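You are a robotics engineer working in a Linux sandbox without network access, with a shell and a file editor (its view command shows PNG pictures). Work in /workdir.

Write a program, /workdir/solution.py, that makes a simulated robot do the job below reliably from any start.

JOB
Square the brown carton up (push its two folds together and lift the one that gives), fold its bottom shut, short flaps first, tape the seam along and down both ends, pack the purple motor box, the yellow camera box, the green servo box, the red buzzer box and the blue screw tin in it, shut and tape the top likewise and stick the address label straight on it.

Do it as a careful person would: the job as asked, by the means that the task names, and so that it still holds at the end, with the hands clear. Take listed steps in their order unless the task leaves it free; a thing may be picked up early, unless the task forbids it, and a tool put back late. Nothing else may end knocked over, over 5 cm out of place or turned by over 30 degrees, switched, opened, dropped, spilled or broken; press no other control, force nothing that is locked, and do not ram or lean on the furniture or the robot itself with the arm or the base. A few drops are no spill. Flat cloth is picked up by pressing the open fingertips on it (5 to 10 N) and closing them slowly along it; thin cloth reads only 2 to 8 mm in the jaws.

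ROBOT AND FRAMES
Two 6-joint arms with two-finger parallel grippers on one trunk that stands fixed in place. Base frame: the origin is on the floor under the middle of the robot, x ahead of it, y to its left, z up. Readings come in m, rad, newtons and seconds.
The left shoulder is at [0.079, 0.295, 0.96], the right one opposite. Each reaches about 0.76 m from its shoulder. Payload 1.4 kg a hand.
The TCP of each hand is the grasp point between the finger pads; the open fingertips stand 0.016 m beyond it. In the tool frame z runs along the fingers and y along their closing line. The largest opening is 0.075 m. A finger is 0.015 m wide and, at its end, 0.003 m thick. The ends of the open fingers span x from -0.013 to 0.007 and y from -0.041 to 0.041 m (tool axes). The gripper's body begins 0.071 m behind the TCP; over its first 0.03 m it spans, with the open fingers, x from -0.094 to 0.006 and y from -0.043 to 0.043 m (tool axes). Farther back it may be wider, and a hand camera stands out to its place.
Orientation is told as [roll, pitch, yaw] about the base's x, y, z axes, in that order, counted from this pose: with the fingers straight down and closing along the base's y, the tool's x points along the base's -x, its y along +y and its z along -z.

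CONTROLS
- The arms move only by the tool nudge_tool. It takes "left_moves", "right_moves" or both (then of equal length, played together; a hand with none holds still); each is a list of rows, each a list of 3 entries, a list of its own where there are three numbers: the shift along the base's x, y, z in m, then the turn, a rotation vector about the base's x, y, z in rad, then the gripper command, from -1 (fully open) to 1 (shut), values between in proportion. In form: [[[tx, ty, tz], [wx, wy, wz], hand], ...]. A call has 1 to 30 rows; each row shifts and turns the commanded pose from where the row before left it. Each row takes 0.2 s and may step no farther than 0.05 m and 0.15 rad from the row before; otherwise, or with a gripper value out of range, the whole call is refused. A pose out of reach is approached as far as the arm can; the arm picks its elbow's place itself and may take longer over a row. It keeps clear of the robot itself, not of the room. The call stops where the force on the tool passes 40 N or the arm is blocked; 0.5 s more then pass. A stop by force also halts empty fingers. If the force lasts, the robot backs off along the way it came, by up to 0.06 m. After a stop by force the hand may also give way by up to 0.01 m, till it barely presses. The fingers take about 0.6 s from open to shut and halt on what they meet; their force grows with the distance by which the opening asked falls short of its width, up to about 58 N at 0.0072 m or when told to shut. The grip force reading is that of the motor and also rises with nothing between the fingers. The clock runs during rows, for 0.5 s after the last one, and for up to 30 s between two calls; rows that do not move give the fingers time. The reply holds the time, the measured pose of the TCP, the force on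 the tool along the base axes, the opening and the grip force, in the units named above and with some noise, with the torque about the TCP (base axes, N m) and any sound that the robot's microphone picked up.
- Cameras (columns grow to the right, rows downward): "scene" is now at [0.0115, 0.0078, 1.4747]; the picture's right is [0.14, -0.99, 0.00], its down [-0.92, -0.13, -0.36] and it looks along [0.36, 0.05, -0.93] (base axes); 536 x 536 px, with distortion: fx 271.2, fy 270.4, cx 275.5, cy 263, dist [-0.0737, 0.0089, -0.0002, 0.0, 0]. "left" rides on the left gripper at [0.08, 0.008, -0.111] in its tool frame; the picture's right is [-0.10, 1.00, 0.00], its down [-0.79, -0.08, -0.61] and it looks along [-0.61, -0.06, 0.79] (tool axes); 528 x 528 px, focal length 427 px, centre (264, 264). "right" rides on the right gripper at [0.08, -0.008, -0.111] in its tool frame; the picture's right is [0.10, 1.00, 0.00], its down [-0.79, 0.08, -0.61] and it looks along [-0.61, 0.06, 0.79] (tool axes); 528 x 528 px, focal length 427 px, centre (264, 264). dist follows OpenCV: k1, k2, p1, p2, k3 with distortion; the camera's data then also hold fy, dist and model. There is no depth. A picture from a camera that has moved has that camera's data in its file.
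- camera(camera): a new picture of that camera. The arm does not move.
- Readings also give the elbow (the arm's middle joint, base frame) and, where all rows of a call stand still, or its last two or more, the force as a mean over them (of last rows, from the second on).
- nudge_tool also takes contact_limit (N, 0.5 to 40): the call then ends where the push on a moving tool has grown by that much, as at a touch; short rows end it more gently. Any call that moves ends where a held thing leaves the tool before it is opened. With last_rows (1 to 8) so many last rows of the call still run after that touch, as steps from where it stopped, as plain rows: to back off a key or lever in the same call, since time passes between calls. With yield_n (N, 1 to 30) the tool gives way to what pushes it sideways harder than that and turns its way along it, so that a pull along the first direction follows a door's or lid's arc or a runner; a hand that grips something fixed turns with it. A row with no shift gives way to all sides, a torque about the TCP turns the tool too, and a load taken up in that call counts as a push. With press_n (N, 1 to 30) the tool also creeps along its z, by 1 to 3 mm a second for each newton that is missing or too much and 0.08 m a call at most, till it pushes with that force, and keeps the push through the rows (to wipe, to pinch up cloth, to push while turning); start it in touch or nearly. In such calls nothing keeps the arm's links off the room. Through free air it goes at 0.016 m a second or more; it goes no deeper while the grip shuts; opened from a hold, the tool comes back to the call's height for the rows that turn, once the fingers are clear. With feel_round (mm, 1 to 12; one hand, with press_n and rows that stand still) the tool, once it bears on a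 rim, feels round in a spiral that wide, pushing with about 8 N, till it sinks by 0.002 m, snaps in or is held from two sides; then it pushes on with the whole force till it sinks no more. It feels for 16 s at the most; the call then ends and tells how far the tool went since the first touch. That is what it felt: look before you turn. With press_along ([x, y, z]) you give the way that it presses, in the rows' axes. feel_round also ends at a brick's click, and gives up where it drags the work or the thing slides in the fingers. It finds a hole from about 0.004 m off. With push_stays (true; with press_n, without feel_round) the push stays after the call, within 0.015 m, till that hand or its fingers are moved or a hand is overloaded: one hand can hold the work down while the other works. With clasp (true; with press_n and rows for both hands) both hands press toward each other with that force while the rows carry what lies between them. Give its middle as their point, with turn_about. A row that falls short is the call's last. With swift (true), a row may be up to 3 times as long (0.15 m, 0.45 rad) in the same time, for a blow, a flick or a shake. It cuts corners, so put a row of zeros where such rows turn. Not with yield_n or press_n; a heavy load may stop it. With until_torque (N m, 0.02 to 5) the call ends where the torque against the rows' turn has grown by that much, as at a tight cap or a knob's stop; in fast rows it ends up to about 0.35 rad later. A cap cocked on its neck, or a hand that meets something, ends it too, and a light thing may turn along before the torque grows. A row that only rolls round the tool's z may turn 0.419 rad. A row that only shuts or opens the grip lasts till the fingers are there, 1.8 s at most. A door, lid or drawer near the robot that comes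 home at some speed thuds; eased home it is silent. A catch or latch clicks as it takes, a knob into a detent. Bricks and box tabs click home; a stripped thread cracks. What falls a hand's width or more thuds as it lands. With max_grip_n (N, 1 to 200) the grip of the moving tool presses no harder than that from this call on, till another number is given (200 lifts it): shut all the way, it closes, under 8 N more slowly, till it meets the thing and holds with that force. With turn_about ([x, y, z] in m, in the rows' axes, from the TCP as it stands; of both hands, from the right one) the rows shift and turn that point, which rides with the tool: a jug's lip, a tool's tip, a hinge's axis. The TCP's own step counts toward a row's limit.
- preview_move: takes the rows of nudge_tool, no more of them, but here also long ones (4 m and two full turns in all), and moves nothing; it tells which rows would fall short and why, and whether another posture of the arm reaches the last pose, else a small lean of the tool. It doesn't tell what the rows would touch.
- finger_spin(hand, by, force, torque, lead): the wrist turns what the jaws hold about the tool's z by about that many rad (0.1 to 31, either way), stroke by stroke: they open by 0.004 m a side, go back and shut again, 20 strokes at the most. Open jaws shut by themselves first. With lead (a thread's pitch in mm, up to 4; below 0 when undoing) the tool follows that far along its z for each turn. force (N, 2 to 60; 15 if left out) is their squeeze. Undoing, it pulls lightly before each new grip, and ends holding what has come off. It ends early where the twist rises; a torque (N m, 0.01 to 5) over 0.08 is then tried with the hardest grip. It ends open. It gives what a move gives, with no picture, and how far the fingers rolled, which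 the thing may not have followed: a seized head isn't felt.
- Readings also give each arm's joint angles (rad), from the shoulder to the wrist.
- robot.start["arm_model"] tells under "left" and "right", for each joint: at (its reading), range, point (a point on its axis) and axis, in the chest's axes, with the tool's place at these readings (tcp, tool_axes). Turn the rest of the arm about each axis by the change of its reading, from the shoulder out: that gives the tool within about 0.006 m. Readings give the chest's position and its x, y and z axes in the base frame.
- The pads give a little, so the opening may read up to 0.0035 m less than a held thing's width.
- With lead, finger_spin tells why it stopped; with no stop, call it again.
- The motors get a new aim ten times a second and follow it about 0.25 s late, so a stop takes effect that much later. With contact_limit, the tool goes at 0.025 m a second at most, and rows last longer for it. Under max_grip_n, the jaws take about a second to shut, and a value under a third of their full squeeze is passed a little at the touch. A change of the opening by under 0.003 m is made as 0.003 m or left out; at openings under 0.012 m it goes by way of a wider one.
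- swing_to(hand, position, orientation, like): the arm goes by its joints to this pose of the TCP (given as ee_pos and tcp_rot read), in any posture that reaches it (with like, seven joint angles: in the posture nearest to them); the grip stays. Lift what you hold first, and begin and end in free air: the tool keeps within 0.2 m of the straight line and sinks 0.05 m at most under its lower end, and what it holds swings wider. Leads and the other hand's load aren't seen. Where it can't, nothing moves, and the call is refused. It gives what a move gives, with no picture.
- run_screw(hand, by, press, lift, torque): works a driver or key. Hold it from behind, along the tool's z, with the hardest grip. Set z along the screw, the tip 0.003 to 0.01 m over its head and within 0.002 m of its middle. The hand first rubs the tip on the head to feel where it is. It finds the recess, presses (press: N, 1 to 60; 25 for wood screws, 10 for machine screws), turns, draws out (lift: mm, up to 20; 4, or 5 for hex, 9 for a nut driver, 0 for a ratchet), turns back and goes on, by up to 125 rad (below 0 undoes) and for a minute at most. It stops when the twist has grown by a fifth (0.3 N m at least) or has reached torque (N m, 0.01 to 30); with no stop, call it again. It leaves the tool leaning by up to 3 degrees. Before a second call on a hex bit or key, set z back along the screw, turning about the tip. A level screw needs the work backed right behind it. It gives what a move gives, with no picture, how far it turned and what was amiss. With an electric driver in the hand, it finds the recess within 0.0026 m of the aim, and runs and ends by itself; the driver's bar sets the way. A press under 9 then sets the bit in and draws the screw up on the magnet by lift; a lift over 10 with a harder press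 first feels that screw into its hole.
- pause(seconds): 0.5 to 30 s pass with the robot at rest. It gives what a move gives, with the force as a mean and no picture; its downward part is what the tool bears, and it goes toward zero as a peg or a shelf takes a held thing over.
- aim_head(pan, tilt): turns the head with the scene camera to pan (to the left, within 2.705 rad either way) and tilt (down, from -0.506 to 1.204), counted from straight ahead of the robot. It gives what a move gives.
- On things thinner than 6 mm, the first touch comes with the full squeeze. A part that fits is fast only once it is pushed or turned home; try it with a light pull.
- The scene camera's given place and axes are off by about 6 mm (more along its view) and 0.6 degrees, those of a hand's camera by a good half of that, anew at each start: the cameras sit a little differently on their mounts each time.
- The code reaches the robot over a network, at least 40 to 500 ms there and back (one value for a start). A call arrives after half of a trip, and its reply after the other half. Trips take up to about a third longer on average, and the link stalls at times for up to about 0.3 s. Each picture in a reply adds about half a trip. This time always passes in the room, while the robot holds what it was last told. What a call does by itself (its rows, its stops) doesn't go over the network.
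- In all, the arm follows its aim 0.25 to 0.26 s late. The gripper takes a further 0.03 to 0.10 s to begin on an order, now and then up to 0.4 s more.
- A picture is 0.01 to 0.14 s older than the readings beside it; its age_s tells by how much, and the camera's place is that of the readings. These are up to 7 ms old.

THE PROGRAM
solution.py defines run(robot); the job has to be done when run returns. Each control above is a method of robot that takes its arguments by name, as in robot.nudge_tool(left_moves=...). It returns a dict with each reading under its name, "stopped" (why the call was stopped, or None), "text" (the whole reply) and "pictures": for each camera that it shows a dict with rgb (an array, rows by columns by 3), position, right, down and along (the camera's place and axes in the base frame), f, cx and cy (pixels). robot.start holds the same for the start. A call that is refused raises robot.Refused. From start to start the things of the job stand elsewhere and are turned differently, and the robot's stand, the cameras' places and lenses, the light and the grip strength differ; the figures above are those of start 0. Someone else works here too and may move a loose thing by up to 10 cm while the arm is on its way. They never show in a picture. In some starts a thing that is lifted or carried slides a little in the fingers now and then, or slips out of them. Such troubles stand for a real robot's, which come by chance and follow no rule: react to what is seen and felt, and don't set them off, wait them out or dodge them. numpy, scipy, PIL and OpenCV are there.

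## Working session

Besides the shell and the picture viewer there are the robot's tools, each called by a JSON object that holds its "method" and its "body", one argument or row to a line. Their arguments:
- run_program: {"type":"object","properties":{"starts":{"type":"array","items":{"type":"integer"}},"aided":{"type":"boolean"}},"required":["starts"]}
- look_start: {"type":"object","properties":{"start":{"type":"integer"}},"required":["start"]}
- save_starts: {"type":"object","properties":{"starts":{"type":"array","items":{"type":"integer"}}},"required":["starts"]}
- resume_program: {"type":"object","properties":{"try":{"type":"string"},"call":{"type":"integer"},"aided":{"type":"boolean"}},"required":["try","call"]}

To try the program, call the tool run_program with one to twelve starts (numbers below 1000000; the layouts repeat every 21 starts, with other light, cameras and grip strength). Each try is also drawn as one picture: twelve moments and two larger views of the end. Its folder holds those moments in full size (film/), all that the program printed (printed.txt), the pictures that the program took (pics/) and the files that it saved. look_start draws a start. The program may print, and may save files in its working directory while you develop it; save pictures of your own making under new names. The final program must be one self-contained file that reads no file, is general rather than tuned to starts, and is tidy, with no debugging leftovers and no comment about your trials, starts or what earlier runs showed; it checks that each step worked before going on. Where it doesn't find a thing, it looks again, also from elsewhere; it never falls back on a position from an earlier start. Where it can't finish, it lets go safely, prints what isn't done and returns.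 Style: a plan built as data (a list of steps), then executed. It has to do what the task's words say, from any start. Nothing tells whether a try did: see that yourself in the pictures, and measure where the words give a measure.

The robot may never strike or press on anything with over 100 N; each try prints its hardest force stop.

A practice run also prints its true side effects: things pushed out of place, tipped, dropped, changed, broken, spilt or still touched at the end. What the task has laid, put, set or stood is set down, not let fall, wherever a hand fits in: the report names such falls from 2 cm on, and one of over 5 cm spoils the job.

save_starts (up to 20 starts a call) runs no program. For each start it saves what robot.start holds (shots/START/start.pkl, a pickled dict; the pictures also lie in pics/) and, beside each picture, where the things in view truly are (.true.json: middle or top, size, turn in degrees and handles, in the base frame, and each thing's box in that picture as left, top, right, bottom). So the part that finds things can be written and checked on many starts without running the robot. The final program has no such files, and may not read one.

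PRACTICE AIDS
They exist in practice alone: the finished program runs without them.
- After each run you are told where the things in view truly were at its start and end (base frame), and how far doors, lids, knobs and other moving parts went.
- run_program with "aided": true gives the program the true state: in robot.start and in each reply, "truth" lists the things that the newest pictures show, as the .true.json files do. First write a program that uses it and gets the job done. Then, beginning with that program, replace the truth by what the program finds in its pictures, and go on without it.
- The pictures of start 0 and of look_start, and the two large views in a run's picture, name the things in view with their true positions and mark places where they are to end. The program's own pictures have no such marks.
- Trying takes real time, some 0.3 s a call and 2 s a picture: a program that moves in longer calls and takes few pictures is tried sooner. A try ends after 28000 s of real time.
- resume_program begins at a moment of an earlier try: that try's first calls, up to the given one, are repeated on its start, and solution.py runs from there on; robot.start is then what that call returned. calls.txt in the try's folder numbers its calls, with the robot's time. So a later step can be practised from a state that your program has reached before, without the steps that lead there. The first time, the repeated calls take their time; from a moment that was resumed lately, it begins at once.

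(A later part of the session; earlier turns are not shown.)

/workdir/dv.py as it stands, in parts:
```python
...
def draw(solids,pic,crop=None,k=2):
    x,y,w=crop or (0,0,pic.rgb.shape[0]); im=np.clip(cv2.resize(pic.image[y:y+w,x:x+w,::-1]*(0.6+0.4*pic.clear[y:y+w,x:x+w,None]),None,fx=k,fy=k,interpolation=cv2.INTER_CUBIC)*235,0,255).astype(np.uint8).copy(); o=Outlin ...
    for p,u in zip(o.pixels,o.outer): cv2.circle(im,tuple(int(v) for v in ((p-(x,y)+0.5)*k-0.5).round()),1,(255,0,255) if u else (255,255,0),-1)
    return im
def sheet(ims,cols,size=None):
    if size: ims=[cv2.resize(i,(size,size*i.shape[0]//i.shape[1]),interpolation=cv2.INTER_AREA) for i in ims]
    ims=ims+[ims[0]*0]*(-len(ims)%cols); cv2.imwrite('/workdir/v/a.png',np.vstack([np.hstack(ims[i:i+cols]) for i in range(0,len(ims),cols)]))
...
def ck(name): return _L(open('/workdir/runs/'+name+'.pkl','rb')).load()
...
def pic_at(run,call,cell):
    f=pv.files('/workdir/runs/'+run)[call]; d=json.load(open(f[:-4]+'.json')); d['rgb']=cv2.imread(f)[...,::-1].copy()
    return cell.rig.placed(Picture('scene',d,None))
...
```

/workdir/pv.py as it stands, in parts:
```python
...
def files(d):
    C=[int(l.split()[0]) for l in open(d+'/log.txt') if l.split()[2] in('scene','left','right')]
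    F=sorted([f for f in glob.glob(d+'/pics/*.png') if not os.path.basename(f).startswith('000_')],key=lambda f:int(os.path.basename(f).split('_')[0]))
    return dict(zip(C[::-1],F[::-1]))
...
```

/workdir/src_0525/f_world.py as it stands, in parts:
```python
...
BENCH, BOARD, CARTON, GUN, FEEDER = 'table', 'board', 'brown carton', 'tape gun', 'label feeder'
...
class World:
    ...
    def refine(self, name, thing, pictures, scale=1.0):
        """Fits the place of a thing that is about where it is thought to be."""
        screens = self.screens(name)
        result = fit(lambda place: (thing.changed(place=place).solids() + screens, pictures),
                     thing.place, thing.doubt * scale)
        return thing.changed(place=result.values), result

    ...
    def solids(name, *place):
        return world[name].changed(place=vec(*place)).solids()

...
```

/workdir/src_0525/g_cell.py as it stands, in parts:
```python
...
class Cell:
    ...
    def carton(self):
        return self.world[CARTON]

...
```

{"method": "run_program", "body": {
  "starts": [46,54,23,29],
  "aided": true
}}

```text
start 46: the program ran to its end; ended at 1349 s after 787 calls; force stops 0; side effects: none; picture: runs/096_start46/film.png
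truly, at the start (base frame, m): purple motor box middle [0.457, 0.342, 0.764], turned 11.0 degrees; brown carton inside top [0.414, 0.122, 0.818], turned -90.0 degrees; yellow camera box middle [0.638, -0.199, 0.758], turned -35.0 degrees; green servo box middle [0.503, -0.2, 0.757], turned -158.0 degrees; red buzzer box middle [0.374, 0.324, 0.753], turned 97.0 degrees; blue screw tin middle [0.631, -0.108, 0.756], turned -2.0 degrees; address label middle [0.608, 0.371, 0.815], turned -114.0 degrees; red tape gun middle [0.534, -0.318, 0.769], turned 3.0 degrees
truly, at the end (base frame, m): brown carton middle [0.425, -0.105, 0.787], turned 154.0 degrees; address label middle [0.48, -0.011, 0.836], turned -116.0 degrees; red tape gun middle [0.537, -0.319, 0.769], turned 3.0 degrees; label feeder middle [0.632, 0.36, 0.777], turned -114.0 degrees; brown carton front top flap middle [0.442, -0.071, 0.834], turned to 88.8 degrees (shut 90.0, open 0.0)
truly, parts that move: brown carton left bottom flap turns from 90 (shut) to 0 (open) degrees: 0 at the start, -0.4 to 172 on the way, 89.7 at the end; brown carton left wall turns from 90 (shut) to 0 (open) degrees: 2 at the start, 2 to 135 on the way, 89.8 at the end; brown carton front bottom flap turns from 90 (shut) to 0 (open) degrees: 0 at the start, -3 to 90.4 on the way, 90 at the end; brown carton left top flap turns from 90 (shut) to 0 (open) degrees: 0 at the start, -58.9 to 136.5 on the way, 89.6 at the end; brown carton front top flap turns from 90 (shut) to 0 (open) degrees: 0 at the start, -0.3 to 90.3 on the way, 88.8 at the end; brown carton back bottom flap turns from 90 (shut) to 0 (open) degrees: 0 at the start, -10.4 to 90.4 on the way, 90 at the end; brown carton back wall turns from 90 (shut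) to 0 (open) degrees: 178 at the start, 45 to 178 on the way, 90.2 at the end; brown carton back top flap turns from 90 (shut) to 0 (open) degrees: 0 at the start, 0 to 90.3 on the way, 89.1 at the end
 0.441,0.014,93 sk87 fl[  1 -29   0 -27] | true 0.446,0.015,0.787,-86 up1.00 RT-32 LT-27 RW87 LW87
[14] c501 882s cpu3 pack the green servo b: mine 0.442,0.014,93 sk87 fl[  1 -29   0 -27] | true 0.446,0.015,0.787,-86 up1.00 BT1 FT1 RT-32 LT-26 BW93 RW87 LW87 RB90 BB90 FB90
   see 503 mine 0.441,0.014,93 sk87 fl[  1 -29   0 -26] | true 0.446,0.015,0.787,-86 up1.00 RT-32 LT-26 RW87 LW87
[15] c523 919s cpu3 pack the yellow camera: mine 0.442,0.014,93 sk87 fl[  1 -29   0 -26] | true 0.446,0.015,0.787,-86 up1.00 BT1 FT1 LT-26 RT-32 BW93 RW87 LW87 BB90
   see 525 mine 0.441,0.014,93 sk87 fl[  1 -29   0 -26] | true 0.446,0.015,0.787,-86 up1.00 RT-32 LT-26 RW87 LW87
[16] c546 960s cpu2 pack the purple motor : mine 0.442,0.014,93 sk87 fl[  1 -29   0 -26] | true 0.446,0.015,0.787,-86 up1.00 FT1 BT1 LT-26 RT-32 BW93 RW87 LW87 FB90 BB90
   see 548 mine 0.441,0.014,93 sk87 fl[  1 -30   0 -26] | true 0.446,0.015,0.787,-86 up1.00 RT-32 LT-26 RW87 LW87
   see 569 mine 0.441,0.015,93 sk87 fl[ 0 88  0 82] | true 0.446,0.015,0.787,-86 up1.00 RT82 LT83 RW87 LW87
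[17] c569 1016s cpu3 fold the top's short f: mine 0.441,0.015,93 sk87 fl[ 0 88  0 82] | true 0.446,0.015,0.787,-86 up1.00 RT82 LT83 RW87 LW87
   see 569 mine 0.441,0.015,93 sk87 fl[ 0 86  0 82] | true 0.446,0.015,0.787,-86 up1.00 RT82 LT83 RW87 LW87
   see 580 mine 0.490,-0.002,156 sk87 fl[ 0 81  0 80] | true 0.496,-0.001,0.788,-22 up1.00 
[18] c580 1039s cpu2 turn the carton for ta: mine 0.490,-0.002,156 sk87 fl[ 0 81  0 80] | true 0.496,-0.001,0.788,-22 up1.00 
   see 580 mine 0.490,-0.002,156 sk87 fl[ 0 78  0 80] | true 0.496,-0.001,0.788,-22 up1.00 
   see 598 mine 0.490,-0.005,158 sk89 fl[43 77 43 84] | true [0.465, -0.076] 337 FT45
[19] c598 1065s cpu3 fold the top's long fl: mine 0.490,-0.005,158 sk89 fl[43 77 43 84] | true [0.465, -0.076] 337 FT45
   see 598 mine 0.490,-0.005,158 sk89 fl[43 77 43 85] | true [0.465, -0.076] 337 FT45
   ! 665 ['tape_seam:2558', 'run_tape:2544']  ['snap']
   see 681 mine 0.477,0.003,157 sk89 fl[85 75 86 77] | true [0.452, -0.067] 337 
[20] c681 1196s cpu6 tape the top: mine 0.477,0.003,157 sk89 fl[90 90 90 90] | true [0.452, -0.067] 337 
[21] c765 1320s cpu2 stick the label on: mine 0.477,0.003,158 sk89 fl[90 90 90 90] | true [0.452, -0.068] 338 
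[22] c787 1349s cpu2 put the tape gun back: mine 0.455,-0.036,154 sk89 fl[90 90 90 90] | true [0.425, -0.105] 334 FT89
[23] c787 1349s cpu0 take the hands clear: mine 0.455,-0.036,154 sk89 fl[90 90 90 90] | true [0.425, -0.105] 334 FT89

start 54: the program ran to its end; ended at 421 s after 212 calls; force stops 0; side effects: none; picture: runs/096_start54/film.png
truly, at the start (base frame, m): brown carton middle [0.525, 0.079, 0.742], turned -106.0 degrees; purple motor box middle [0.356, 0.278, 0.764], turned -124.0 degrees; brown carton inside top [0.487, 0.09, 0.818], turned -106.0 degrees; yellow camera box middle [0.52, -0.235, 0.758], turned 94.0 degrees; green servo box middle [0.432, -0.234, 0.757], turned -44.0 degrees; red buzzer box middle [0.446, 0.289, 0.753], turned 76.0 degrees; blue screw tin middle [0.642, -0.186, 0.756], turned -22.0 degrees; address label middle [0.551, 0.281, 0.815], turned -85.0 degrees; red tape gun middle [0.525, -0.348, 0.769], turned 3.0 degrees; white plug middle [0.734, -0.552, 0.745], turned -90.0 degrees
truly, at the end (base frame, m): purple motor box middle [0.356, 0.278, 0.764], turned -124.0 degrees; brown carton inside top [0.512, 0.111, 0.819], turned -110.0 degrees; yellow camera box middle [0.445, -0.288, 0.758], turned 91.0 degrees; green servo box middle [0.357, -0.287, 0.757], turned -87.0 degrees; red buzzer box middle [0.446, 0.289, 0.753], turned 76.0 degrees; blue screw tin middle [0.642, -0.186, 0.756], turned -22.0 degrees; address label middle [0.551, 0.282, 0.815], turned -85.0 degrees; red tape gun middle [0.525, -0.348, 0.769], turned 3.0 degrees; brown carton left bottom flap middle [0.492, 0.172, 0.79], turned to 1.6 degrees (shut 90.0, open 0.0); label feeder middle [0.577, 0.284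, 0.777], turned -85.0 degrees; brown carton left wall middle [0.567, 0.145, 0.79], turned to 36.9 degrees (shut 90.0, open 0.0); brown carton front bottom flap middle [0.471, 0.126, 0.742], turned to -0.0 degrees (shut 90.0, open 0.0)
truly, parts that move: brown carton left bottom flap turns from 90 (shut) to 0 (open) degrees: 0 at the start, 0 to 8.6 on the way, 1.6 at the end; brown carton front bottom flap turns from 90 (shut) to 0 (open) degrees: 0 at the start, -0.7 to 0.1 on the way, -0 at the end; brown carton back bottom flap turns from 90 (shut) to 0 (open) degrees: 0 at the start, 0 to 0 on the way, 0 at the end; brown carton back wall turns from 90 (shut) to 0 (open) degrees: 178 at the start, 89.6 to 178 on the way, 143.1 at the end; brown carton left wall turns from 90 (shut) to 0 (open) degrees: 2 at the start, 2 to 90.4 on the way, 36.9 at the end; brown carton back top flap turns from 90 (shut) to 0 (open) degrees: 0 at the start, 0 to 0 on the way, 0 at the end; brown carton front top flap turns from 90 (shut) to 0 (open) degrees: 0 at the start, 0 to 0.3 on the way, 0.3 at the end; brown carton left top flap turns from 90 (shut) to 0 (open) degrees: 0 at the start, 0 to 0.1 on the way, 0.1 at the end
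[0] c47 116s cpu18 find the things and ca: mine 0.527,0.078,74 sk2 fl[0 0 0 0] | true [0.525, 0.079] 74 BW178 LW2
   see 48 mine 0.528,0.078,74 sk2 fl[0 0 0 0] | true [0.525, 0.079] 74 
   see 92 mine 0.539,0.088,73 sk2 fl[0 0 0 0] | true [0.537, 0.089] 73 
   see 136 mine 0.553,0.093,69 sk2 fl[0 0 0 0] | true [0.551, 0.094] 69 
   see 180 mine 0.604,-0.028,-19 sk50 fl[0 0 0 0] | true [0.551, 0.094] 69 LW40 LB2
   T 180 no room because of the yellow camera box and the green servo box and t ['square_up:1713', 'push_carton:1694', 'need_room:1264']
   see 212 mine 0.602,-0.030,-19 sk48 fl[0 0 0 0] | true [0.549, 0.097] 70 LW37 LB2
   T 212 the carton cannot be pushed to a better place ['square_up:1713', 'push_carton:1681']
square the carton up: the carton cannot be pushed to a better place
   see 212 mine 0.602,-0.031,-19 sk48 fl[0 0 0 0] | true [0.549, 0.097] 70 LW37 LB2
   T 212 there is no room ['square_up:1713', 'push_carton:1694', 'need_room:1261']
square the carton up: there is no room
   see 212 mine 0.549,0.095,70 sk38 fl[0 0 0 0] | true [0.549, 0.097] 70 LW37 LB2
   T 212 no pose of the hand has the reach and the room ['square_up:1713', 'push_carton:1696']
square the carton up: no pose of the hand has the reach and the room
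   see 212 mine 0.549,0.096,70 sk38 fl[0 0 0 0] | true [0.549, 0.097] 70 LW37 LB2
   T 212 no pose of the hand has the reach and the room ['square_up:1713', 'push_carton:1696']
square the carton up: no pose of the hand has the reach and the room
[1] c212 421s cpu23 square the carton up: mine 0.549,0.096,70 sk38 fl[0 0 0 0] | true [0.549, 0.097] 70 LW37 LB2
FAILED no pose of the hand has the reach and the room

start 23: the program ran to its end; ended at 381 s after 196 calls; force stops 0; side effects: none; picture: runs/096_start23/film.png
truly, at the start (base frame, m): purple motor box middle [0.436, 0.332, 0.764], turned 169.0 degrees; brown carton inside top [0.453, 0.143, 0.818], turned -99.0 degrees; yellow camera box middle [0.454, -0.148, 0.758], turned -100.0 degrees; green servo box middle [0.39, -0.246, 0.757], turned 171.0 degrees; red buzzer box middle [0.422, 0.42, 0.753], turned -129.0 degrees; blue screw tin middle [0.523, -0.183, 0.756], turned -99.0 degrees; address label middle [0.543, 0.365, 0.815], turned -119.0 degrees; red tape gun middle [0.592, -0.311, 0.769], turned 0.0 degrees; label feeder middle [0.566, 0.353, 0.777], turned -119.0 degrees
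truly, at the end (base frame, m): brown carton middle [0.387, 0.029, 0.861], turned -91.0 degrees; purple motor box middle [0.436, 0.332, 0.764], turned 169.0 degrees; brown carton inside top [0.464, 0.028, 0.901], turned -91.0 degrees; yellow camera box middle [0.341, -0.322, 0.758], turned -95.0 degrees; green servo box middle [0.39, -0.246, 0.757], turned 171.0 degrees; red buzzer box middle [0.422, 0.42, 0.753], turned -129.0 degrees; blue screw tin middle [0.479, -0.246, 0.756], turned -100.0 degrees; address label middle [0.543, 0.365, 0.815], turned -119.0 degrees; brown carton left bottom flap middle [0.466, 0.137, 0.941], turned to -0.3 degrees (shut 90.0, open 0.0); brown carton left wall middle [0.466, 0.137, 0.861], turned to 87.6 degrees (shut 90.0, open 0.0); label feeder middle [0.566, 0.353, 0.777], turned -119.0 degrees; brown carton right bottom flap middle [0.462, -0.087, 0.941], turned to 0.0 degrees (shut 90.0, open 0.0); brown carton right wall middle [0.462, -0.087, 0.861], turned to 87.6 degrees (shut 90.0, open 0.0); brown carton front bottom flap middle [0.387, 0.029, 0.945], turned to 0.3 degrees (shut 90.0, open 0.0); brown carton left top flap middle [0.466, 0.137, 0.782], turned to 0.0 degrees (shut 90.0, open 0.0); red tape gun middle [0.592, -0.311, 0.769], turned 0.0 degrees
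truly, parts that move: brown carton left bottom flap turns from 90 (shut) to 0 (open) degrees: 0 at the start, -0.3 to 0.5 on the way, -0.3 at the end; brown carton front bottom flap turns from 90 (shut) to 0 (open) degrees: 0 at the start, -0.1 to 0.4 on the way, 0.3 at the end; brown carton left wall turns from 90 (shut) to 0 (open) degrees: 2 at the start, 2 to 135 on the way, 87.6 at the end; brown carton left top flap turns from 90 (shut) to 0 (open) degrees: 0 at the start, 0 to 0 on the way, 0 at the end; brown carton front top flap turns from 90 (shut) to 0 (open) degrees: 0 at the start, 0 to 2 on the way, 0.9 at the end; brown carton back bottom flap turns from 90 (shut) to 0 (open) degrees: 0 at the start, -16.8 to 3.6 on the way, -2.3 at the end; brown carton back wall turns from 90 (shut) to 0 (open) degrees: 178 at the start, 45 to 178 on the way, 92.4 at the end; brown carton back top flap turns from 90 (shut) to 0 (open) degrees: 0 at the start, 0 to 0 on the way, 0 at the end
   see 45 mine 0.488,0.139,81 sk2 fl[0 0 0 0] | true [0.492, 0.137] 81 LW2
   T 45 no room because of the yellow camera box ['square_up:1708', 'plan_opening:1558']
   see 61 mine 0.487,0.139,81 sk2 fl[0 0 0 0] | true [0.492, 0.137] 81 LW2
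   see 90 mine 0.488,0.151,84 sk50 fl[0 0 0 0] | true [0.493, 0.149] 84 BW131 LW49
   T 90 no room because of the blue screw tin and the yellow camera box ['square_up:1713', 'push_carton:1694', 'need_room:1264']
   see 122 mine 0.488,0.151,84 sk49 fl[0 0 0 0] | true [0.493, 0.149] 84 BW131 LW49
   see 141 mine 0.482,0.033,86 sk42 fl[0 0 0 0] | true [0.486, 0.03] 86 BW138 RW42
   see 168 mine 0.482,0.035,87 sk92 fl[0 0 0 0] | true [0.486, 0.03] 86 BW87 LW93
[1] c168 315s cpu19 square the carton up: mine 0.482,0.035,87 sk92 fl[0 0 0 0] | true [0.486, 0.03] 86 BW87 LW93
   see 168 mine 0.482,0.035,86 sk92 fl[0 0 0 0] | true [0.486, 0.03] 86 BW87 LW93
   see 179 mine 0.428,0.028,91 sk94 fl[-2  1 -3  1] | true 0.432,0.027,0.861,90 up-1.00 RW87 LW87
[2] c179 347s cpu7 stand it bottom up: mine 0.428,0.028,91 sk94 fl[-2  1 -3  1] | true 0.432,0.027,0.861,90 up-1.00 RW87 LW87
   see 179 mine 0.428,0.028,91 sk94 fl[-2  1 -3  1] | true 0.432,0.027,0.861,90 up-1.00 RW87 LW87
   see 190 mine 0.458,0.027,89 sk92 fl[-2  0 -3  1] | true 0.464,0.025,0.861,89 up-1.00 RW88 LW88
[3] c190 369s cpu3 slide it in front of t: mine 0.458,0.027,89 sk92 fl[-2  0 -3  1] | true 0.464,0.025,0.861,89 up-1.00 RW88 LW88
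   see 190 mine 0.458,0.027,89 sk92 fl[-2  0 -3 12] | true 0.464,0.025,0.861,89 up-1.00 RW88 LW88
   T 192 the brown carton is not where it was ['crease_short_flap:1875', 'approach_carton:1397', 'confirm:1385']
fold the bottom's short flaps: the brown carton is not where it was
   T 196 the carton is not as expected ['see_flap_pair:1432', 'g:2831', 'see_carton:1423']
fold the bottom's short flaps: the carton is not as expected
   T 196 the carton is not as expected ['see_flap_pair:1432', 'g:2831', 'see_carton:1423']
fold the bottom's short flaps: the carton is not as expected
   T 196 the carton is not as expected ['see_flap_pair:1432', 'g:2831', 'see_carton:1423']
fold the bottom's short flaps: the carton is not as expected
   T 196 the carton is not as expected ['see_flap_pair:1432', 'g:2831', 'see_carton:1423']
fold the bottom's short flaps: the carton is not as expected
[4] c196 381s cpu12 fold the bottom's shor: mine 0.458,0.026,89 sk92 fl[-2  0 -3 12] | true 0.464,0.025,0.861,89 up-1.00 RW88 LW88
FAILED the carton is not as expected

start 29: the program ran to its end; ended at 575 s after 235 calls; force stops 0; side effects: none; picture: runs/096_start29/film.png
truly, at the start (base frame, m): brown carton middle [0.465, 0.035, 0.742], turned -90.0 degrees; purple motor box middle [0.463, 0.357, 0.764], turned -120.0 degrees; brown carton inside top [0.425, 0.035, 0.818], turned -90.0 degrees; yellow camera box middle [0.45, -0.274, 0.758], turned -167.0 degrees; green servo box middle [0.322, -0.367, 0.757], turned 95.0 degrees; red buzzer box middle [0.347, 0.336, 0.753], turned 57.0 degrees; blue screw tin middle [0.562, -0.26, 0.756], turned 14.0 degrees; address label middle [0.495, 0.245, 0.815], turned -90.0 degrees; brown carton back bottom flap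 middle [0.381, -0.115, 0.751], turned to 0.0 degrees (shut 90.0, open 0.0); brown carton back wall middle [0.465, -0.115, 0.751], turned to 178.0 degrees (shut 90.0, open 0.0); brown carton front bottom flap middle [0.381, 0.035, 0.742], turned to 0.0 degrees (shut 90.0, open 0.0); brown carton left bottom flap middle [0.385, 0.07, 0.748], turned to 0.0 degrees (shut 90.0, open 0.0); brown carton left wall middle [0.465, 0.07, 0.748], turned to 2.0 degrees (shut 90.0, open 0.0); brown carton back top flap middle [0.549, -0.115, 0.751], turned to 0.0 degrees (shut 90.0, open 0.0); label feeder middle [0.521, 0.245, 0.777], turned -90.0 degrees; brown carton front top flap middle [0.549, 0.035, 0.742], turned to 0.0 degrees (shut 90.0, open 0.0)
truly, at the end (base frame, m): brown carton middle [0.341, 0.043, 0.861], turned -89.0 degrees; purple motor box middle [0.463, 0.357, 0.764], turned -120.0 degrees; brown carton inside top [0.418, 0.044, 0.901], turned -89.0 degrees; yellow camera box middle [0.398, -0.32, 0.758], turned 177.0 degrees; green servo box middle [0.322, -0.367, 0.757], turned 95.0 degrees; red buzzer box middle [0.347, 0.336, 0.753], turned 57.0 degrees; blue screw tin middle [0.645, -0.305, 0.756], turned 13.0 degrees; address label middle [0.495, 0.245, 0.815], turned -90.0 degrees; brown carton left bottom flap middle [0.417, 0.156, 0.941], turned to 0.1 degrees (shut 90.0, open 0.0); brown carton left wall middle [0.417, 0.156, 0.861], turned to 90.0 degrees (shut 90.0, open 0.0); red tape gun middle [0.514, -0.401, 0.769], turned 2.0 degrees; brown carton right bottom flap middle [0.42, -0.068, 0.941], turned to -0.0 degrees (shut 90.0, open 0.0); label feeder middle [0.521, 0.245, 0.777], turned -90.0 degrees; brown carton left top flap middle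 [0.417, 0.156, 0.782], turned to 0.0 degrees (shut 90.0, open 0.0); brown carton front bottom flap middle [0.341, 0.043, 0.945], turned to -0.0 degrees (shut 90.0, open 0.0); brown carton right wall middle [0.42, -0.068, 0.861], turned to 90.0 degrees (shut 90.0, open 0.0)
truly, parts that move: brown carton back bottom flap turns from 90 (shut) to 0 (open) degrees: 0 at the start, -10.8 to 7 on the way, -0 at the end; brown carton back wall turns from 90 (shut) to 0 (open) degrees: 178 at the start, 45 to 178 on the way, 90 at the end; brown carton front bottom flap turns from 90 (shut) to 0 (open) degrees: 0 at the start, 0 to 0.9 on the way, -0 at the end; brown carton left bottom flap turns from 90 (shut) to 0 (open) degrees: 0 at the start, 0 to 0.1 on the way, 0.1 at the end; brown carton left wall turns from 90 (shut) to 0 (open) degrees: 2 at the start, 2 to 102.9 on the way, 90 at the end; brown carton back top flap turns from 90 (shut) to 0 (open) degrees: 0 at the start, 0 to 0.1 on the way, 0.1 at the end; brown carton front top flap turns from 90 (shut) to 0 (open) degrees: 0 at the start, 0 to 1.2 on the way, 1.2 at the end; brown carton left top flap turns from 90 (shut) to 0 (open) degrees: 0 at the start, 0 to 0 on the way, 0 at the end
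[0] c44 120s cpu17 find the things and ca: mine 0.469,0.034,90 sk2 fl[0 0 0 0] | true [0.465, 0.035] 90 BW178 LW2
   see 45 mine 0.471,0.034,90 sk1 fl[0 0 0 0] | true [0.465, 0.035] 90 BW178
   T 45 no room because of the yellow camera box ['square_up:1708', 'plan_opening:1558']
   see 61 mine 0.471,0.034,90 sk1 fl[0 0 0 0] | true [0.465, 0.035] 90 BW178
   see 90 mine 0.477,0.043,91 sk51 fl[0 0 0 0] | true [0.472, 0.043] 91 BW130 RW50 LW50
   T 90 no room because of the blue screw tin ['square_up:1713', 'push_carton:1694', 'need_room:1264']
   see 106 mine 0.477,0.042,91 sk51 fl[0 0 0 0] | true [0.472, 0.043] 91 BW130 RW50 LW50
   see 122 mine 0.480,-0.038,102 sk44 fl[0 0 0 0] | true [0.476, -0.038] 102 BW136 RW44
   see 149 mine 0.483,-0.049,102 sk97 fl[0 0 0 0] | true [0.476, -0.038] 102 BW88 RW92 LW92
[1] c149 339s cpu17 square the carton up: mine 0.483,-0.049,102 sk97 fl[0 0 0 0] | true [0.476, -0.038] 102 BW88 RW92 LW92
   see 149 mine 0.485,-0.053,102 sk98 fl[0 0 0 0] | true [0.476, -0.038] 102 BW88 RW92 LW92
   T 178 the brown carton is nowhere to be seen ['stand_up:1762', 'look:1368']
stand it bottom up: the brown carton is nowhere to be seen
   T 197 the brown carton is nowhere to be seen ['stand_up:1762', 'look:1368']
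stand it bottom up: the brown carton is nowhere to be seen
   T 216 the brown carton is nowhere to be seen ['stand_up:1762', 'look:1368']
stand it bottom up: the brown carton is nowhere to be seen
   T 235 the brown carton is nowhere to be seen ['stand_up:1762', 'look:1368']
stand it bottom up: the brown carton is nowhere to be seen
[2] c235 575s cpu31 stand it bottom up: mine 0.422,0.034,92 sk98 fl[0 0 0 0] | true 0.418,0.044,0.861,91 up-1.00 FT1 BW90 RW90
FAILED the brown carton is nowhere to be seen
```

```bash
cd /workdir; cat src/d_pictures.py; cat src/f_world.py | sed -n 1,80p; cat > t50.py <<'E'
from dv import *
ims=[]
for run,c in (('096_start23',190),('096_start29',149),('096_start54',180),('096_start29','fail')):
    cell,n,T=ck(f'{run}/c{c}' if c!='fail' else f'{run}/fail')
    F=pv.files('runs/'+run); k=max(k for k in F if k<=n and F[k].endswith('scene.png')) if c!='fail' else 160
    k=min(kk for kk in F if kk>=k and F[kk].endswith('scene.png'))
    p=pic_at(run,k,cell); th,r=cell.world.refine(CARTON,cell.carton,[p]); print(run,k,r,th.place)
    ims.append(draw(cell.carton.solids(),p,(130,130,260),3))
sheet(ims,2)
E
python t50.py
```

```text
# ---------------------------------------------------------------------------------------------------------------------
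# Pictures, and fitting the outlines of solids to them
# ---------------------------------------------------------------------------------------------------------------------

# Middle and half width of the hue (degrees), least and most saturation, least and most brightness.
COLOURS = {
    'purple': (278, 28, 0.25, 1.1, 0.06, 9),
    'yellow': (52, 11, 0.52, 1.1, 0.15, 9),
    'green': (135, 28, 0.36, 1.1, 0.08, 9),
    'red': (1, 12, 0.48, 1.1, 0.12, 9),
    'blue': (217, 22, 0.40, 1.1, 0.08, 9),
    'card': (31, 11, 0.30, 0.72, 0.18, 9),
    'tape': (31, 11, 0.60, 1.1, 0.12, 9),
    'white': (0, 360, -1, 0.25, 0.72, 9),
    'dark': (0, 360, -1, 0.33, -1, 0.40),
    'table': (120, 45, 0.11, 0.42, 0.15, 9),
}

Solid = namedtuple('Solid', 'colour corners')           # a prism; corners are two rings, (2, sides, 3)
Fit = namedtuple('Fit', 'values match seen')            # match: 0 to 1; seen: the share of the outline in view


def ramp(value, edge, width):
    return np.clip((value - edge) / width + 0.5, 0, 1)


class Picture:
    def __init__(self, name, data, joints):
        self.name, self.joints, self.rgb = name, joints, data['rgb']
        axes = Rotation.from_matrix(np.array([data['right'], data['down'], data['along']], float).T).as_matrix()
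        self.reading = self.p, self.R = np.array(data['position'], float), axes
        self.focus, self.middle = vec(data['f'], data.get('fy', data['f'])), vec(data['cx'], data['cy'])
        self.bulge = np.array(data.get('dist', [0, 0]), float)[:2]
        self.image = cv2.GaussianBlur(self.rgb.astype(np.float32), (0, 0), 0.6)
        self.image /= np.percentile(self.image.max(2), 97)
        self.hsv = cv2.cvtColor(self.image, cv2.COLOR_RGB2HSV)
        self.clear = np.ones(self.rgb.shape[:2], np.float32)
        self.maps = {}

    def project(self, points):
        seen = (points - self.p) @ self.R
        x = np.clip(seen[..., :2] / np.maximum(seen[..., 2:], 0.01), -2, 2)
        r2 = (x * x).sum(-1, keepdims=True)
        return x * (1 + self.bulge[0] * r2 + self.bulge[1] * r2 * r2) * self.focus + self.middle

    def rays(self, pixels):
        x = bent = (pixels - self.middle) / self.focus
        for _ in range(8):
            r2 = (x * x).sum(-1, keepdims=True)
            x = bent / (1 + self.bulge[0] * r2 + self.bulge[1] * r2 * r2)
        return x @ self.R[:, :2].T + self.R[:, 2]

    def on_level(self, pixels, z):
        rays = self.rays(pixels)
        return self.p + rays * (z - self.p[2]) / np.minimum(rays[..., 2:], -0.01)

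    def likeness(self, colour):
        """How well each pixel matches a colour, 0 to 1."""
        if colour not in self.maps:
            hue, width, pale, vivid, dim, bright = COLOURS[colour]
            h, s, v = np.moveaxis(self.hsv, 2, 0)
            self.maps[colour] = (ramp(-np.abs(wrap(h - hue)), -width, 6) * ramp(s, pale, 0.08) * ramp(-s, -vivid, 0.08)
                                 * ramp(v, dim, 0.08) * ramp(-v, -bright, 0.1)).astype(np.float32)
        return self.maps[colour]

    def hide(self, centres, radii):
        """Marks what lies behind the hull of some balls as unseen."""
        front = (centres - self.p) @ self.R[:, 2] > radii + 0.012
        if front.any():
            rim = heading(np.arange(0, 360, 30)) @ self.R.T
            pixels = self.project(centres[front, None] + radii[front, None, None] * rim).reshape(-1, 2)
            cv2.fillConvexPoly(self.clear, cv2.convexHull(pixels.round().astype(np.int32)), 0)


def sample(image, pixels):
    pixels = np.atleast_2d(pixels).astype(np.float32)
    shape = pixels.shape[:-1]
    pixels = pixels.reshape(len(pixels), -1, 2)
    return cv2.remap(image, pixels[..., 0], pixels[..., 1], cv2.INTER_LINEAR).reshape(shape + image.shape[2:])


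def block(colour, box):
    signs = np.array([[(x, y, z) for x, y in ((-1, -1), (1, -1), (1, 1), (-1, 1))] for z in (-1, 1)])
    return Solid(colour, box.centre + (signs * box.half) @ box.axes.T)


def drum(colour, centre, axes, radius, height):
    ring = heading(np.arange(0, 360, 12)) * radius * 1.003
    return Solid(colour, centre + np.array([ring - Z * height / 2, ring + Z * height / 2]) @ axes.T)


def faces(corners):
    """Outward normals and a point of each face: the sides, then the two ends."""
    low, high = corners
    normals = np.cross(np.roll(low, -1, 0) - low, high - low)
    up = np.cross(low[1] - low[0], low[2] - low[1])
    normals, points = unit(np.vstack([normals, -up, up])), np.vstack([low, low[0], high[0]])
    return normals * np.sign(((points - corners.mean((0, 1))) * normals).sum(1))[:, None], points


def entry(corners, eye, rays):
    """Where along each ray it enters a solid; infinite where it misses."""
    normals, points = faces(corners)
    slope = rays @ normals.T + 1e-12
    t = ((points - eye) * normals).sum(1) / slope
    enter, leave = np.where(slope < 0, t, 0).max(1), np.where(slope > 0, t, np.inf).min(1)
    return np.where(enter < leave, enter, np.inf)


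class Outline:
    """Points along the edges that bound the coloured solids in one picture. Solids of no colour only hide others."""

    def __init__(self, solids, picture):
        rows, first = [], 0
        for index, (colour, corners) in enumerate(solids):
            k, (normals, points) = corners.shape[1], faces(corners)
            front, pixels = ((picture.p - points) * normals).sum(1) > 0, picture.project(corners.reshape(-1, 3))
            for i in range(k if colour else 0):
                j = (i + 1) % k
                for a, b, face in ((i, j, k), (k + i, k + j, k + 1), (j, k + j, j)):
                    if front[i] != front[face]:
                        count = norm(pixels[a] - pixels[b]) / (3 if picture.name == 'scene' else 7)
                        count = min(int(count + 0.4 + 0.3 * (i % 3)), 80)
                        rows += [(index, first + a, first + b, (n + 0.5) / count) for n in range(count)]
            first += 2 * k
        rows = np.array(rows).reshape(-1, 4)
        owner, self.a, self.b = rows[:, :3].T.astype(int)
        self.u = rows[:, 3:]
        points = self.points(solids)
        pixels = picture.project(points)
        normals = unit(picture.project(self.points(solids, 0.01)) - pixels + 1e-9)[:, ::-1] * (1, -1)
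        middles = picture.project(np.array([solid.corners.mean((0, 1)) for solid in solids]))
        normals *= np.sign(((pixels - middles[owner]) * normals).sum(1))[:, None]
        rays, beside = points - picture.p, picture.rays(pixels + 2 * normals)
        colours = np.array([solid.colour or '' for solid in solids])[owner]
        bare, shown, outer = (np.ones(len(rows), bool) for _ in range(3))
        for index, (colour, corners) in enumerate(solids):
            free = (owner == index) | (entry(corners, picture.p, rays) > 1 - 0.001 / norm(rays))
            bare, shown = bare & (free | (not colour)), shown & free
            outer &= (colours != colour) | np.isinf(entry(corners, picture.p, beside))
        if len(rows):
            shown &= (rays @ picture.R[:, 2] > 0.04) & (sample(picture.clear, pixels - 3 * normals) > 0.9)
            shown &= sample(picture.clear, pixels + 3 * normals) > 0.9
        self.seen = shown.sum() / max(bare.sum(), 1)
        self.a, self.b, self.u = self.a[shown], self.b[shown], self.u[shown]
        self.pixels, self.normals, self.colours, self.outer = pixels[shown], normals[shown], colours[shown], outer[shown]

    def points(self, solids, ahead=0.0):
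        corners = np.concatenate([solid.corners.reshape(-1, 3) for solid in solids])
        return corners[self.a] + (corners[self.b] - corners[self.a]) * (self.u + ahead)

    def offsets(self, solids, picture):
        """How far (px) each point has moved outwards since the outline was drawn."""
        return ((picture.project(self.points(solids)) - self.pixels) * self.normals).sum(1)

    def evidence(self, picture, reach):
        """For each point and each half pixel across the outline: the contrast, and how much it looks like its edge."""
        across = np.arange(-2 * reach - 4, 2 * reach + 5) / 2
        pixels = self.pixels[:, None] + across[:, None] * self.normals[:, None]
        if not len(pixels):
            return np.zeros((2, 0, len(across) - 8))
        along = self.normals[:, None, ::-1] * (1, -1) * (0.7 if picture.name == 'scene' else 1.5)
        shade = sum(sample(picture.image, pixels + k * along) for k in (-1, 0, 1)) / 3
        contrast = norm(shade[:, 6:-2] - shade[:, 2:-6])
        like = np.zeros(pixels.shape[:2])
        for colour in set(self.colours):
            like[self.colours == colour] = sample(picture.likeness(colour), pixels[self.colours == colour])
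        inside, outside = like[:, :-8], like[:, 8:]
        crest = np.minimum(contrast / (cv2.dilate(contrast, np.ones((1, 7))) + 1e-6), 1) ** 4
        fitting = np.where(self.outer[:, None], inside * (1 - 0.6 * outside), 0.6 * np.minimum(inside + outside, 1))
        return np.array([contrast, contrast ** 2 / (contrast ** 2 + 0.07 ** 2) * crest * fitting])


def agreement(solids, picture):
    """How much of the edges and the area of the coloured solids shows in a picture, less what does not."""
    area, colour = np.zeros_like(picture.clear), solids[0].colour
    for solid in solids:
        pixels = picture.project(solid.corners.reshape(-1, 3)).round().astype(np.int32)
        cv2.fillConvexPoly(area, cv2.convexHull(pixels), int(solid.colour == colour))
    edges = Outline(solids, picture).evidence(picture, 1)[1].max(1)
    return (edges - 0.3).sum() + (area * picture.clear * (picture.likeness(colour) - 0.5)).sum() / 20


def linearise(stage, values, spread):
    """The outlines at some values, and how their points move (px) with each value, in units of its spread."""
    solids, pictures = stage(values)
    outlines = [Outline(solids, picture) for picture in pictures]
    columns = []
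    for change in np.diag(spread * 0.01):
        solids, pictures = stage(values + change)
        columns.append(np.concatenate([o.offsets(solids, p) for o, p in zip(outlines, pictures)]) / 0.01)
    return outlines, stage(values)[1], np.array(columns).T


def best_shift(slopes, scores, prior, width):
    """Searches the change of the values that lays the most points on edges, by a shrinking cloud of guesses."""
    rng, size, reach = np.random.default_rng(1), slopes.shape[1], scores.shape[1] // 2
    mean, cloud = np.zeros(size), np.eye(size) * width ** 2
    for _ in range(14):
        blur = np.clip(0.7 * np.sqrt(np.median(((slopes @ cloud) * slopes).sum(1))), 1, 16)
        soft = np.tanh(cv2.GaussianBlur(scores, (int(3 * blur) * 2 + 1, 1), blur) * blur ** 0.7)
        guesses = rng.multivariate_normal(mean, cloud, 150 * size)
        where = np.clip((2 * guesses @ slopes.T).round().astype(int) + reach, 0, 2 * reach)
        merit = 0.6 * soft[np.arange(len(slopes)), where].sum(1) - ((guesses - prior) ** 2).sum(1) / 2
        elite = guesses[np.argsort(-merit)[:12 * size]]
        mean, cloud = elite.mean(0), 0.75 * np.atleast_2d(np.cov(elite.T)) + 0.25 * cloud
    return mean


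def fit(stage, expected, spread, searches=(1, 0.4), polishes=(2, 1.2), start=None):
    """Finds the values for which stage(values), a pair of solids and pictures, shows the best matching outlines."""
    expected, spread = np.array(expected, float), np.array(spread, float)
    values = expected if start is None else start
    for width in searches:
        outlines, pictures, slopes = linearise(stage, values, spread)
        if len(slopes) < 8:
            return Fit(values, 0.0, 0.0)
        reach = int(np.clip(2.5 * width * np.percentile(norm(slopes), 90), 4, 70))
        scores = np.vstack([o.evidence(p, reach)[1] for o, p in zip(outlines, pictures)])
        some = slice(None, None, 1 + len(slopes) // 900)
        values = values + spread * best_shift(slopes[some], scores[some], (expected - values) / spread, width)
    for scale in polishes:
        outlines, pictures, slopes = linearise(stage, values, spread)
        if len(slopes) < 8:
            return Fit(values, 0.0, 0.0)
        reach = int(2 * scale + 1)
        contrast, scores = np.concatenate([o.evidence(p, reach) for o, p in zip(outlines, pictures)], 1)
        across, rows = np.arange(-2 * reach, 2 * reach + 1) / 2, np.arange(len(slopes))
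        peak = (scores / (1 + (across / (2 * scale)) ** 2))[:, 1:-1].argmax(1) + 1
        left, top, right = (contrast[rows, peak + k] for k in (-1, 0, 1))
        found = across[peak] + np.clip((right - left) / np.maximum(2 * top - left - right, 1e-6), -2, 2) / 4
        outer, change = np.concatenate([o.outer for o in outlines]), np.zeros(len(values))
        for _ in range(6):
            near = scores[rows, peak] / (1 + ((found - slopes @ change) / (0.6 * scale)) ** 2)
            weighted = slopes.T * near * np.where(outer, 1.0, 0.5)
            change = np.linalg.solve(weighted @ slopes + np.eye(len(values)),
                                     weighted @ found + (expected - values) / spread)
        values = values + spread * change
    return Fit(values, near[outer].sum() / max(outer.sum(), 8), max(o.seen for o in outlines))


# ---------------------------------------------------------------------------------------------------------------------
# Finding the things, and calibrating arms and cameras against them
# ---------------------------------------------------------------------------------------------------------------------

BENCH, BOARD, CARTON, GUN, FEEDER = 'table', 'board', 'brown carton', 'tape gun', 'label feeder'
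BODY = [Box(vec(0, 0, 0.79), np.eye(3), vec(0.165, 0.42, 0.108)), Box(vec(0, 0, 1.2), np.eye(3), vec(0.06, 0.05, 0.4))]
GOOD_MATCH = 0.3


class World:
    """What is known of the things that stand on the table."""

    def __init__(self, things=()):
        self.things = dict(things)

    def __getitem__(self, name):
        return self.things[name]

    def having(self, changes):
        return World({name: thing for name, thing in {**self.things, **changes}.items() if thing})

    def boxes(self, *left_out):
        boxes = [box for name, thing in self.things.items() if name not in left_out for box in thing.boxes()]
        return BODY + boxes + ([self[BENCH].neighbour()] if BENCH in self.things else [])

    def screens(self, *left_out):
        """The solids that may hide something."""
        return [solid._replace(colour=None) for name, thing in self.things.items()
                if name not in left_out + (BENCH,) for solid in thing.solids()]

    def refine(self, name, thing, pictures, scale=1.0):
        """Fits the place of a thing that is about where it is thought to be."""
        screens = self.screens(name)
        result = fit(lambda place: (thing.changed(place=place).solids() + screens, pictures),
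                     thing.place, thing.doubt * scale)
        return thing.changed(place=result.values), result

    def patches(self, name, thing, picture):
        """Middle and direction of the patches on the table that have a thing's colour and about its area."""
        step, z = 0.004, TABLE + thing.height + thing.mark[2]
        points = np.stack(np.broadcast_arrays(*np.ogrid[0.18:1.1:step, -0.66:0.66:step], z), -1)
        mask = sample(picture.likeness(thing.colour) * picture.clear, picture.project(points)) > 0.45
        if BENCH in self.things:
            mask &= self[BENCH].room(points) > (0.004 if thing.colour == 'card' else -0.015)
        for solid in self.screens(name, CARTON):
            mask[mask] = np.isinf(entry(solid.corners, picture.p, points[mask] - picture.p))
        mask = cv2.morphologyEx(mask.astype(np.uint8), cv2.MORPH_CLOSE, np.ones((3, 3)))
        mask = cv2.morphologyEx(mask, cv2.MORPH_OPEN, np.ones((3, 3)))
        _, labels, stats, _ = cv2.connectedComponentsWithStats(mask)
        misfit = np.abs(np.log(stats[1:, cv2.CC_STAT_AREA] * step ** 2 / thing.area))
        for index in np.argsort(misfit)[:min(3, (misfit < 1.5).sum())]:
            middle, (a, b), angle = cv2.minAreaRect((points[labels == index + 1][:, :2] * 1000).astype(np.float32))
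            yield vec(*middle, 0) / 1000, angle + 90 * (b > a)

    def search(self, name, thing, pictures):
        """Tries a thing on all patches of its colour. Returns it at the best place, or None."""
        best, score = None, 0.7 * GOOD_MATCH
        for picture in pictures:
            for middle, long_side in self.patches(name, thing, picture):
                for yaw in thing.yaws(long_side):
                    place = np.r_[(middle - yawed(yaw) @ thing.mark)[:2], yaw]
                    found, result = self.refine(name, thing.changed(place=place), pictures, 1.5)
                    merit = result.match * min(1, result.seen + 0.4) * found.credit(picture)
                    if merit > score:
                        best, score = found, merit
        return best and self.refine(name, best, pictures, 0.5)[0]

    def survey(self, pictures):
        """Looks for all that has not been found yet. Returns the names still missing."""
        wanted = {BENCH: Bench(), BOARD: Board(), CARTON: Carton(), GUN: Gun(), FEEDER: Feeder()}
        wanted.update({name: Item(name) for name in (PURPLE, YELLOW, GREEN, TIN, RED)})
        for name, thing in wanted.items():
            if name not in self.things and (found := self.search(name, thing, pictures)):
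                self.things[name] = found
        return [name for name in wanted if name not in self.things]


def calibrate(rig, world, pictures):
    """Fits the errors of head and arms, the places of the things and the joints' play in each picture (the first one
096_start23 190 Fit(values=array([ 0.4582,  0.0265, 89.296 ]), match=np.float64(0.27900547639485856), seen=np.float64(1.0)) [ 0.4582  0.0265 89.296 ]
096_start29 149 Fit(values=array([  0.4846,  -0.0526, 102.0898]), match=np.float64(0.42731427378117487), seen=np.float64(1.0)) [  0.4846  -0.0526 102.0898]
096_start54 180 Fit(values=array([  0.6043,  -0.0286, -19.5349]), match=np.float64(0.3193891620515185), seen=np.float64(0.9831223628691983)) [  0.6043  -0.0286 -19.5349]
096_start29 160 Fit(values=array([ 0.4223,  0.0339, 91.7046]), match=np.float64(0.16562758663508434), seen=np.float64(1.0)) [ 0.4223  0.0339 91.7046]
```

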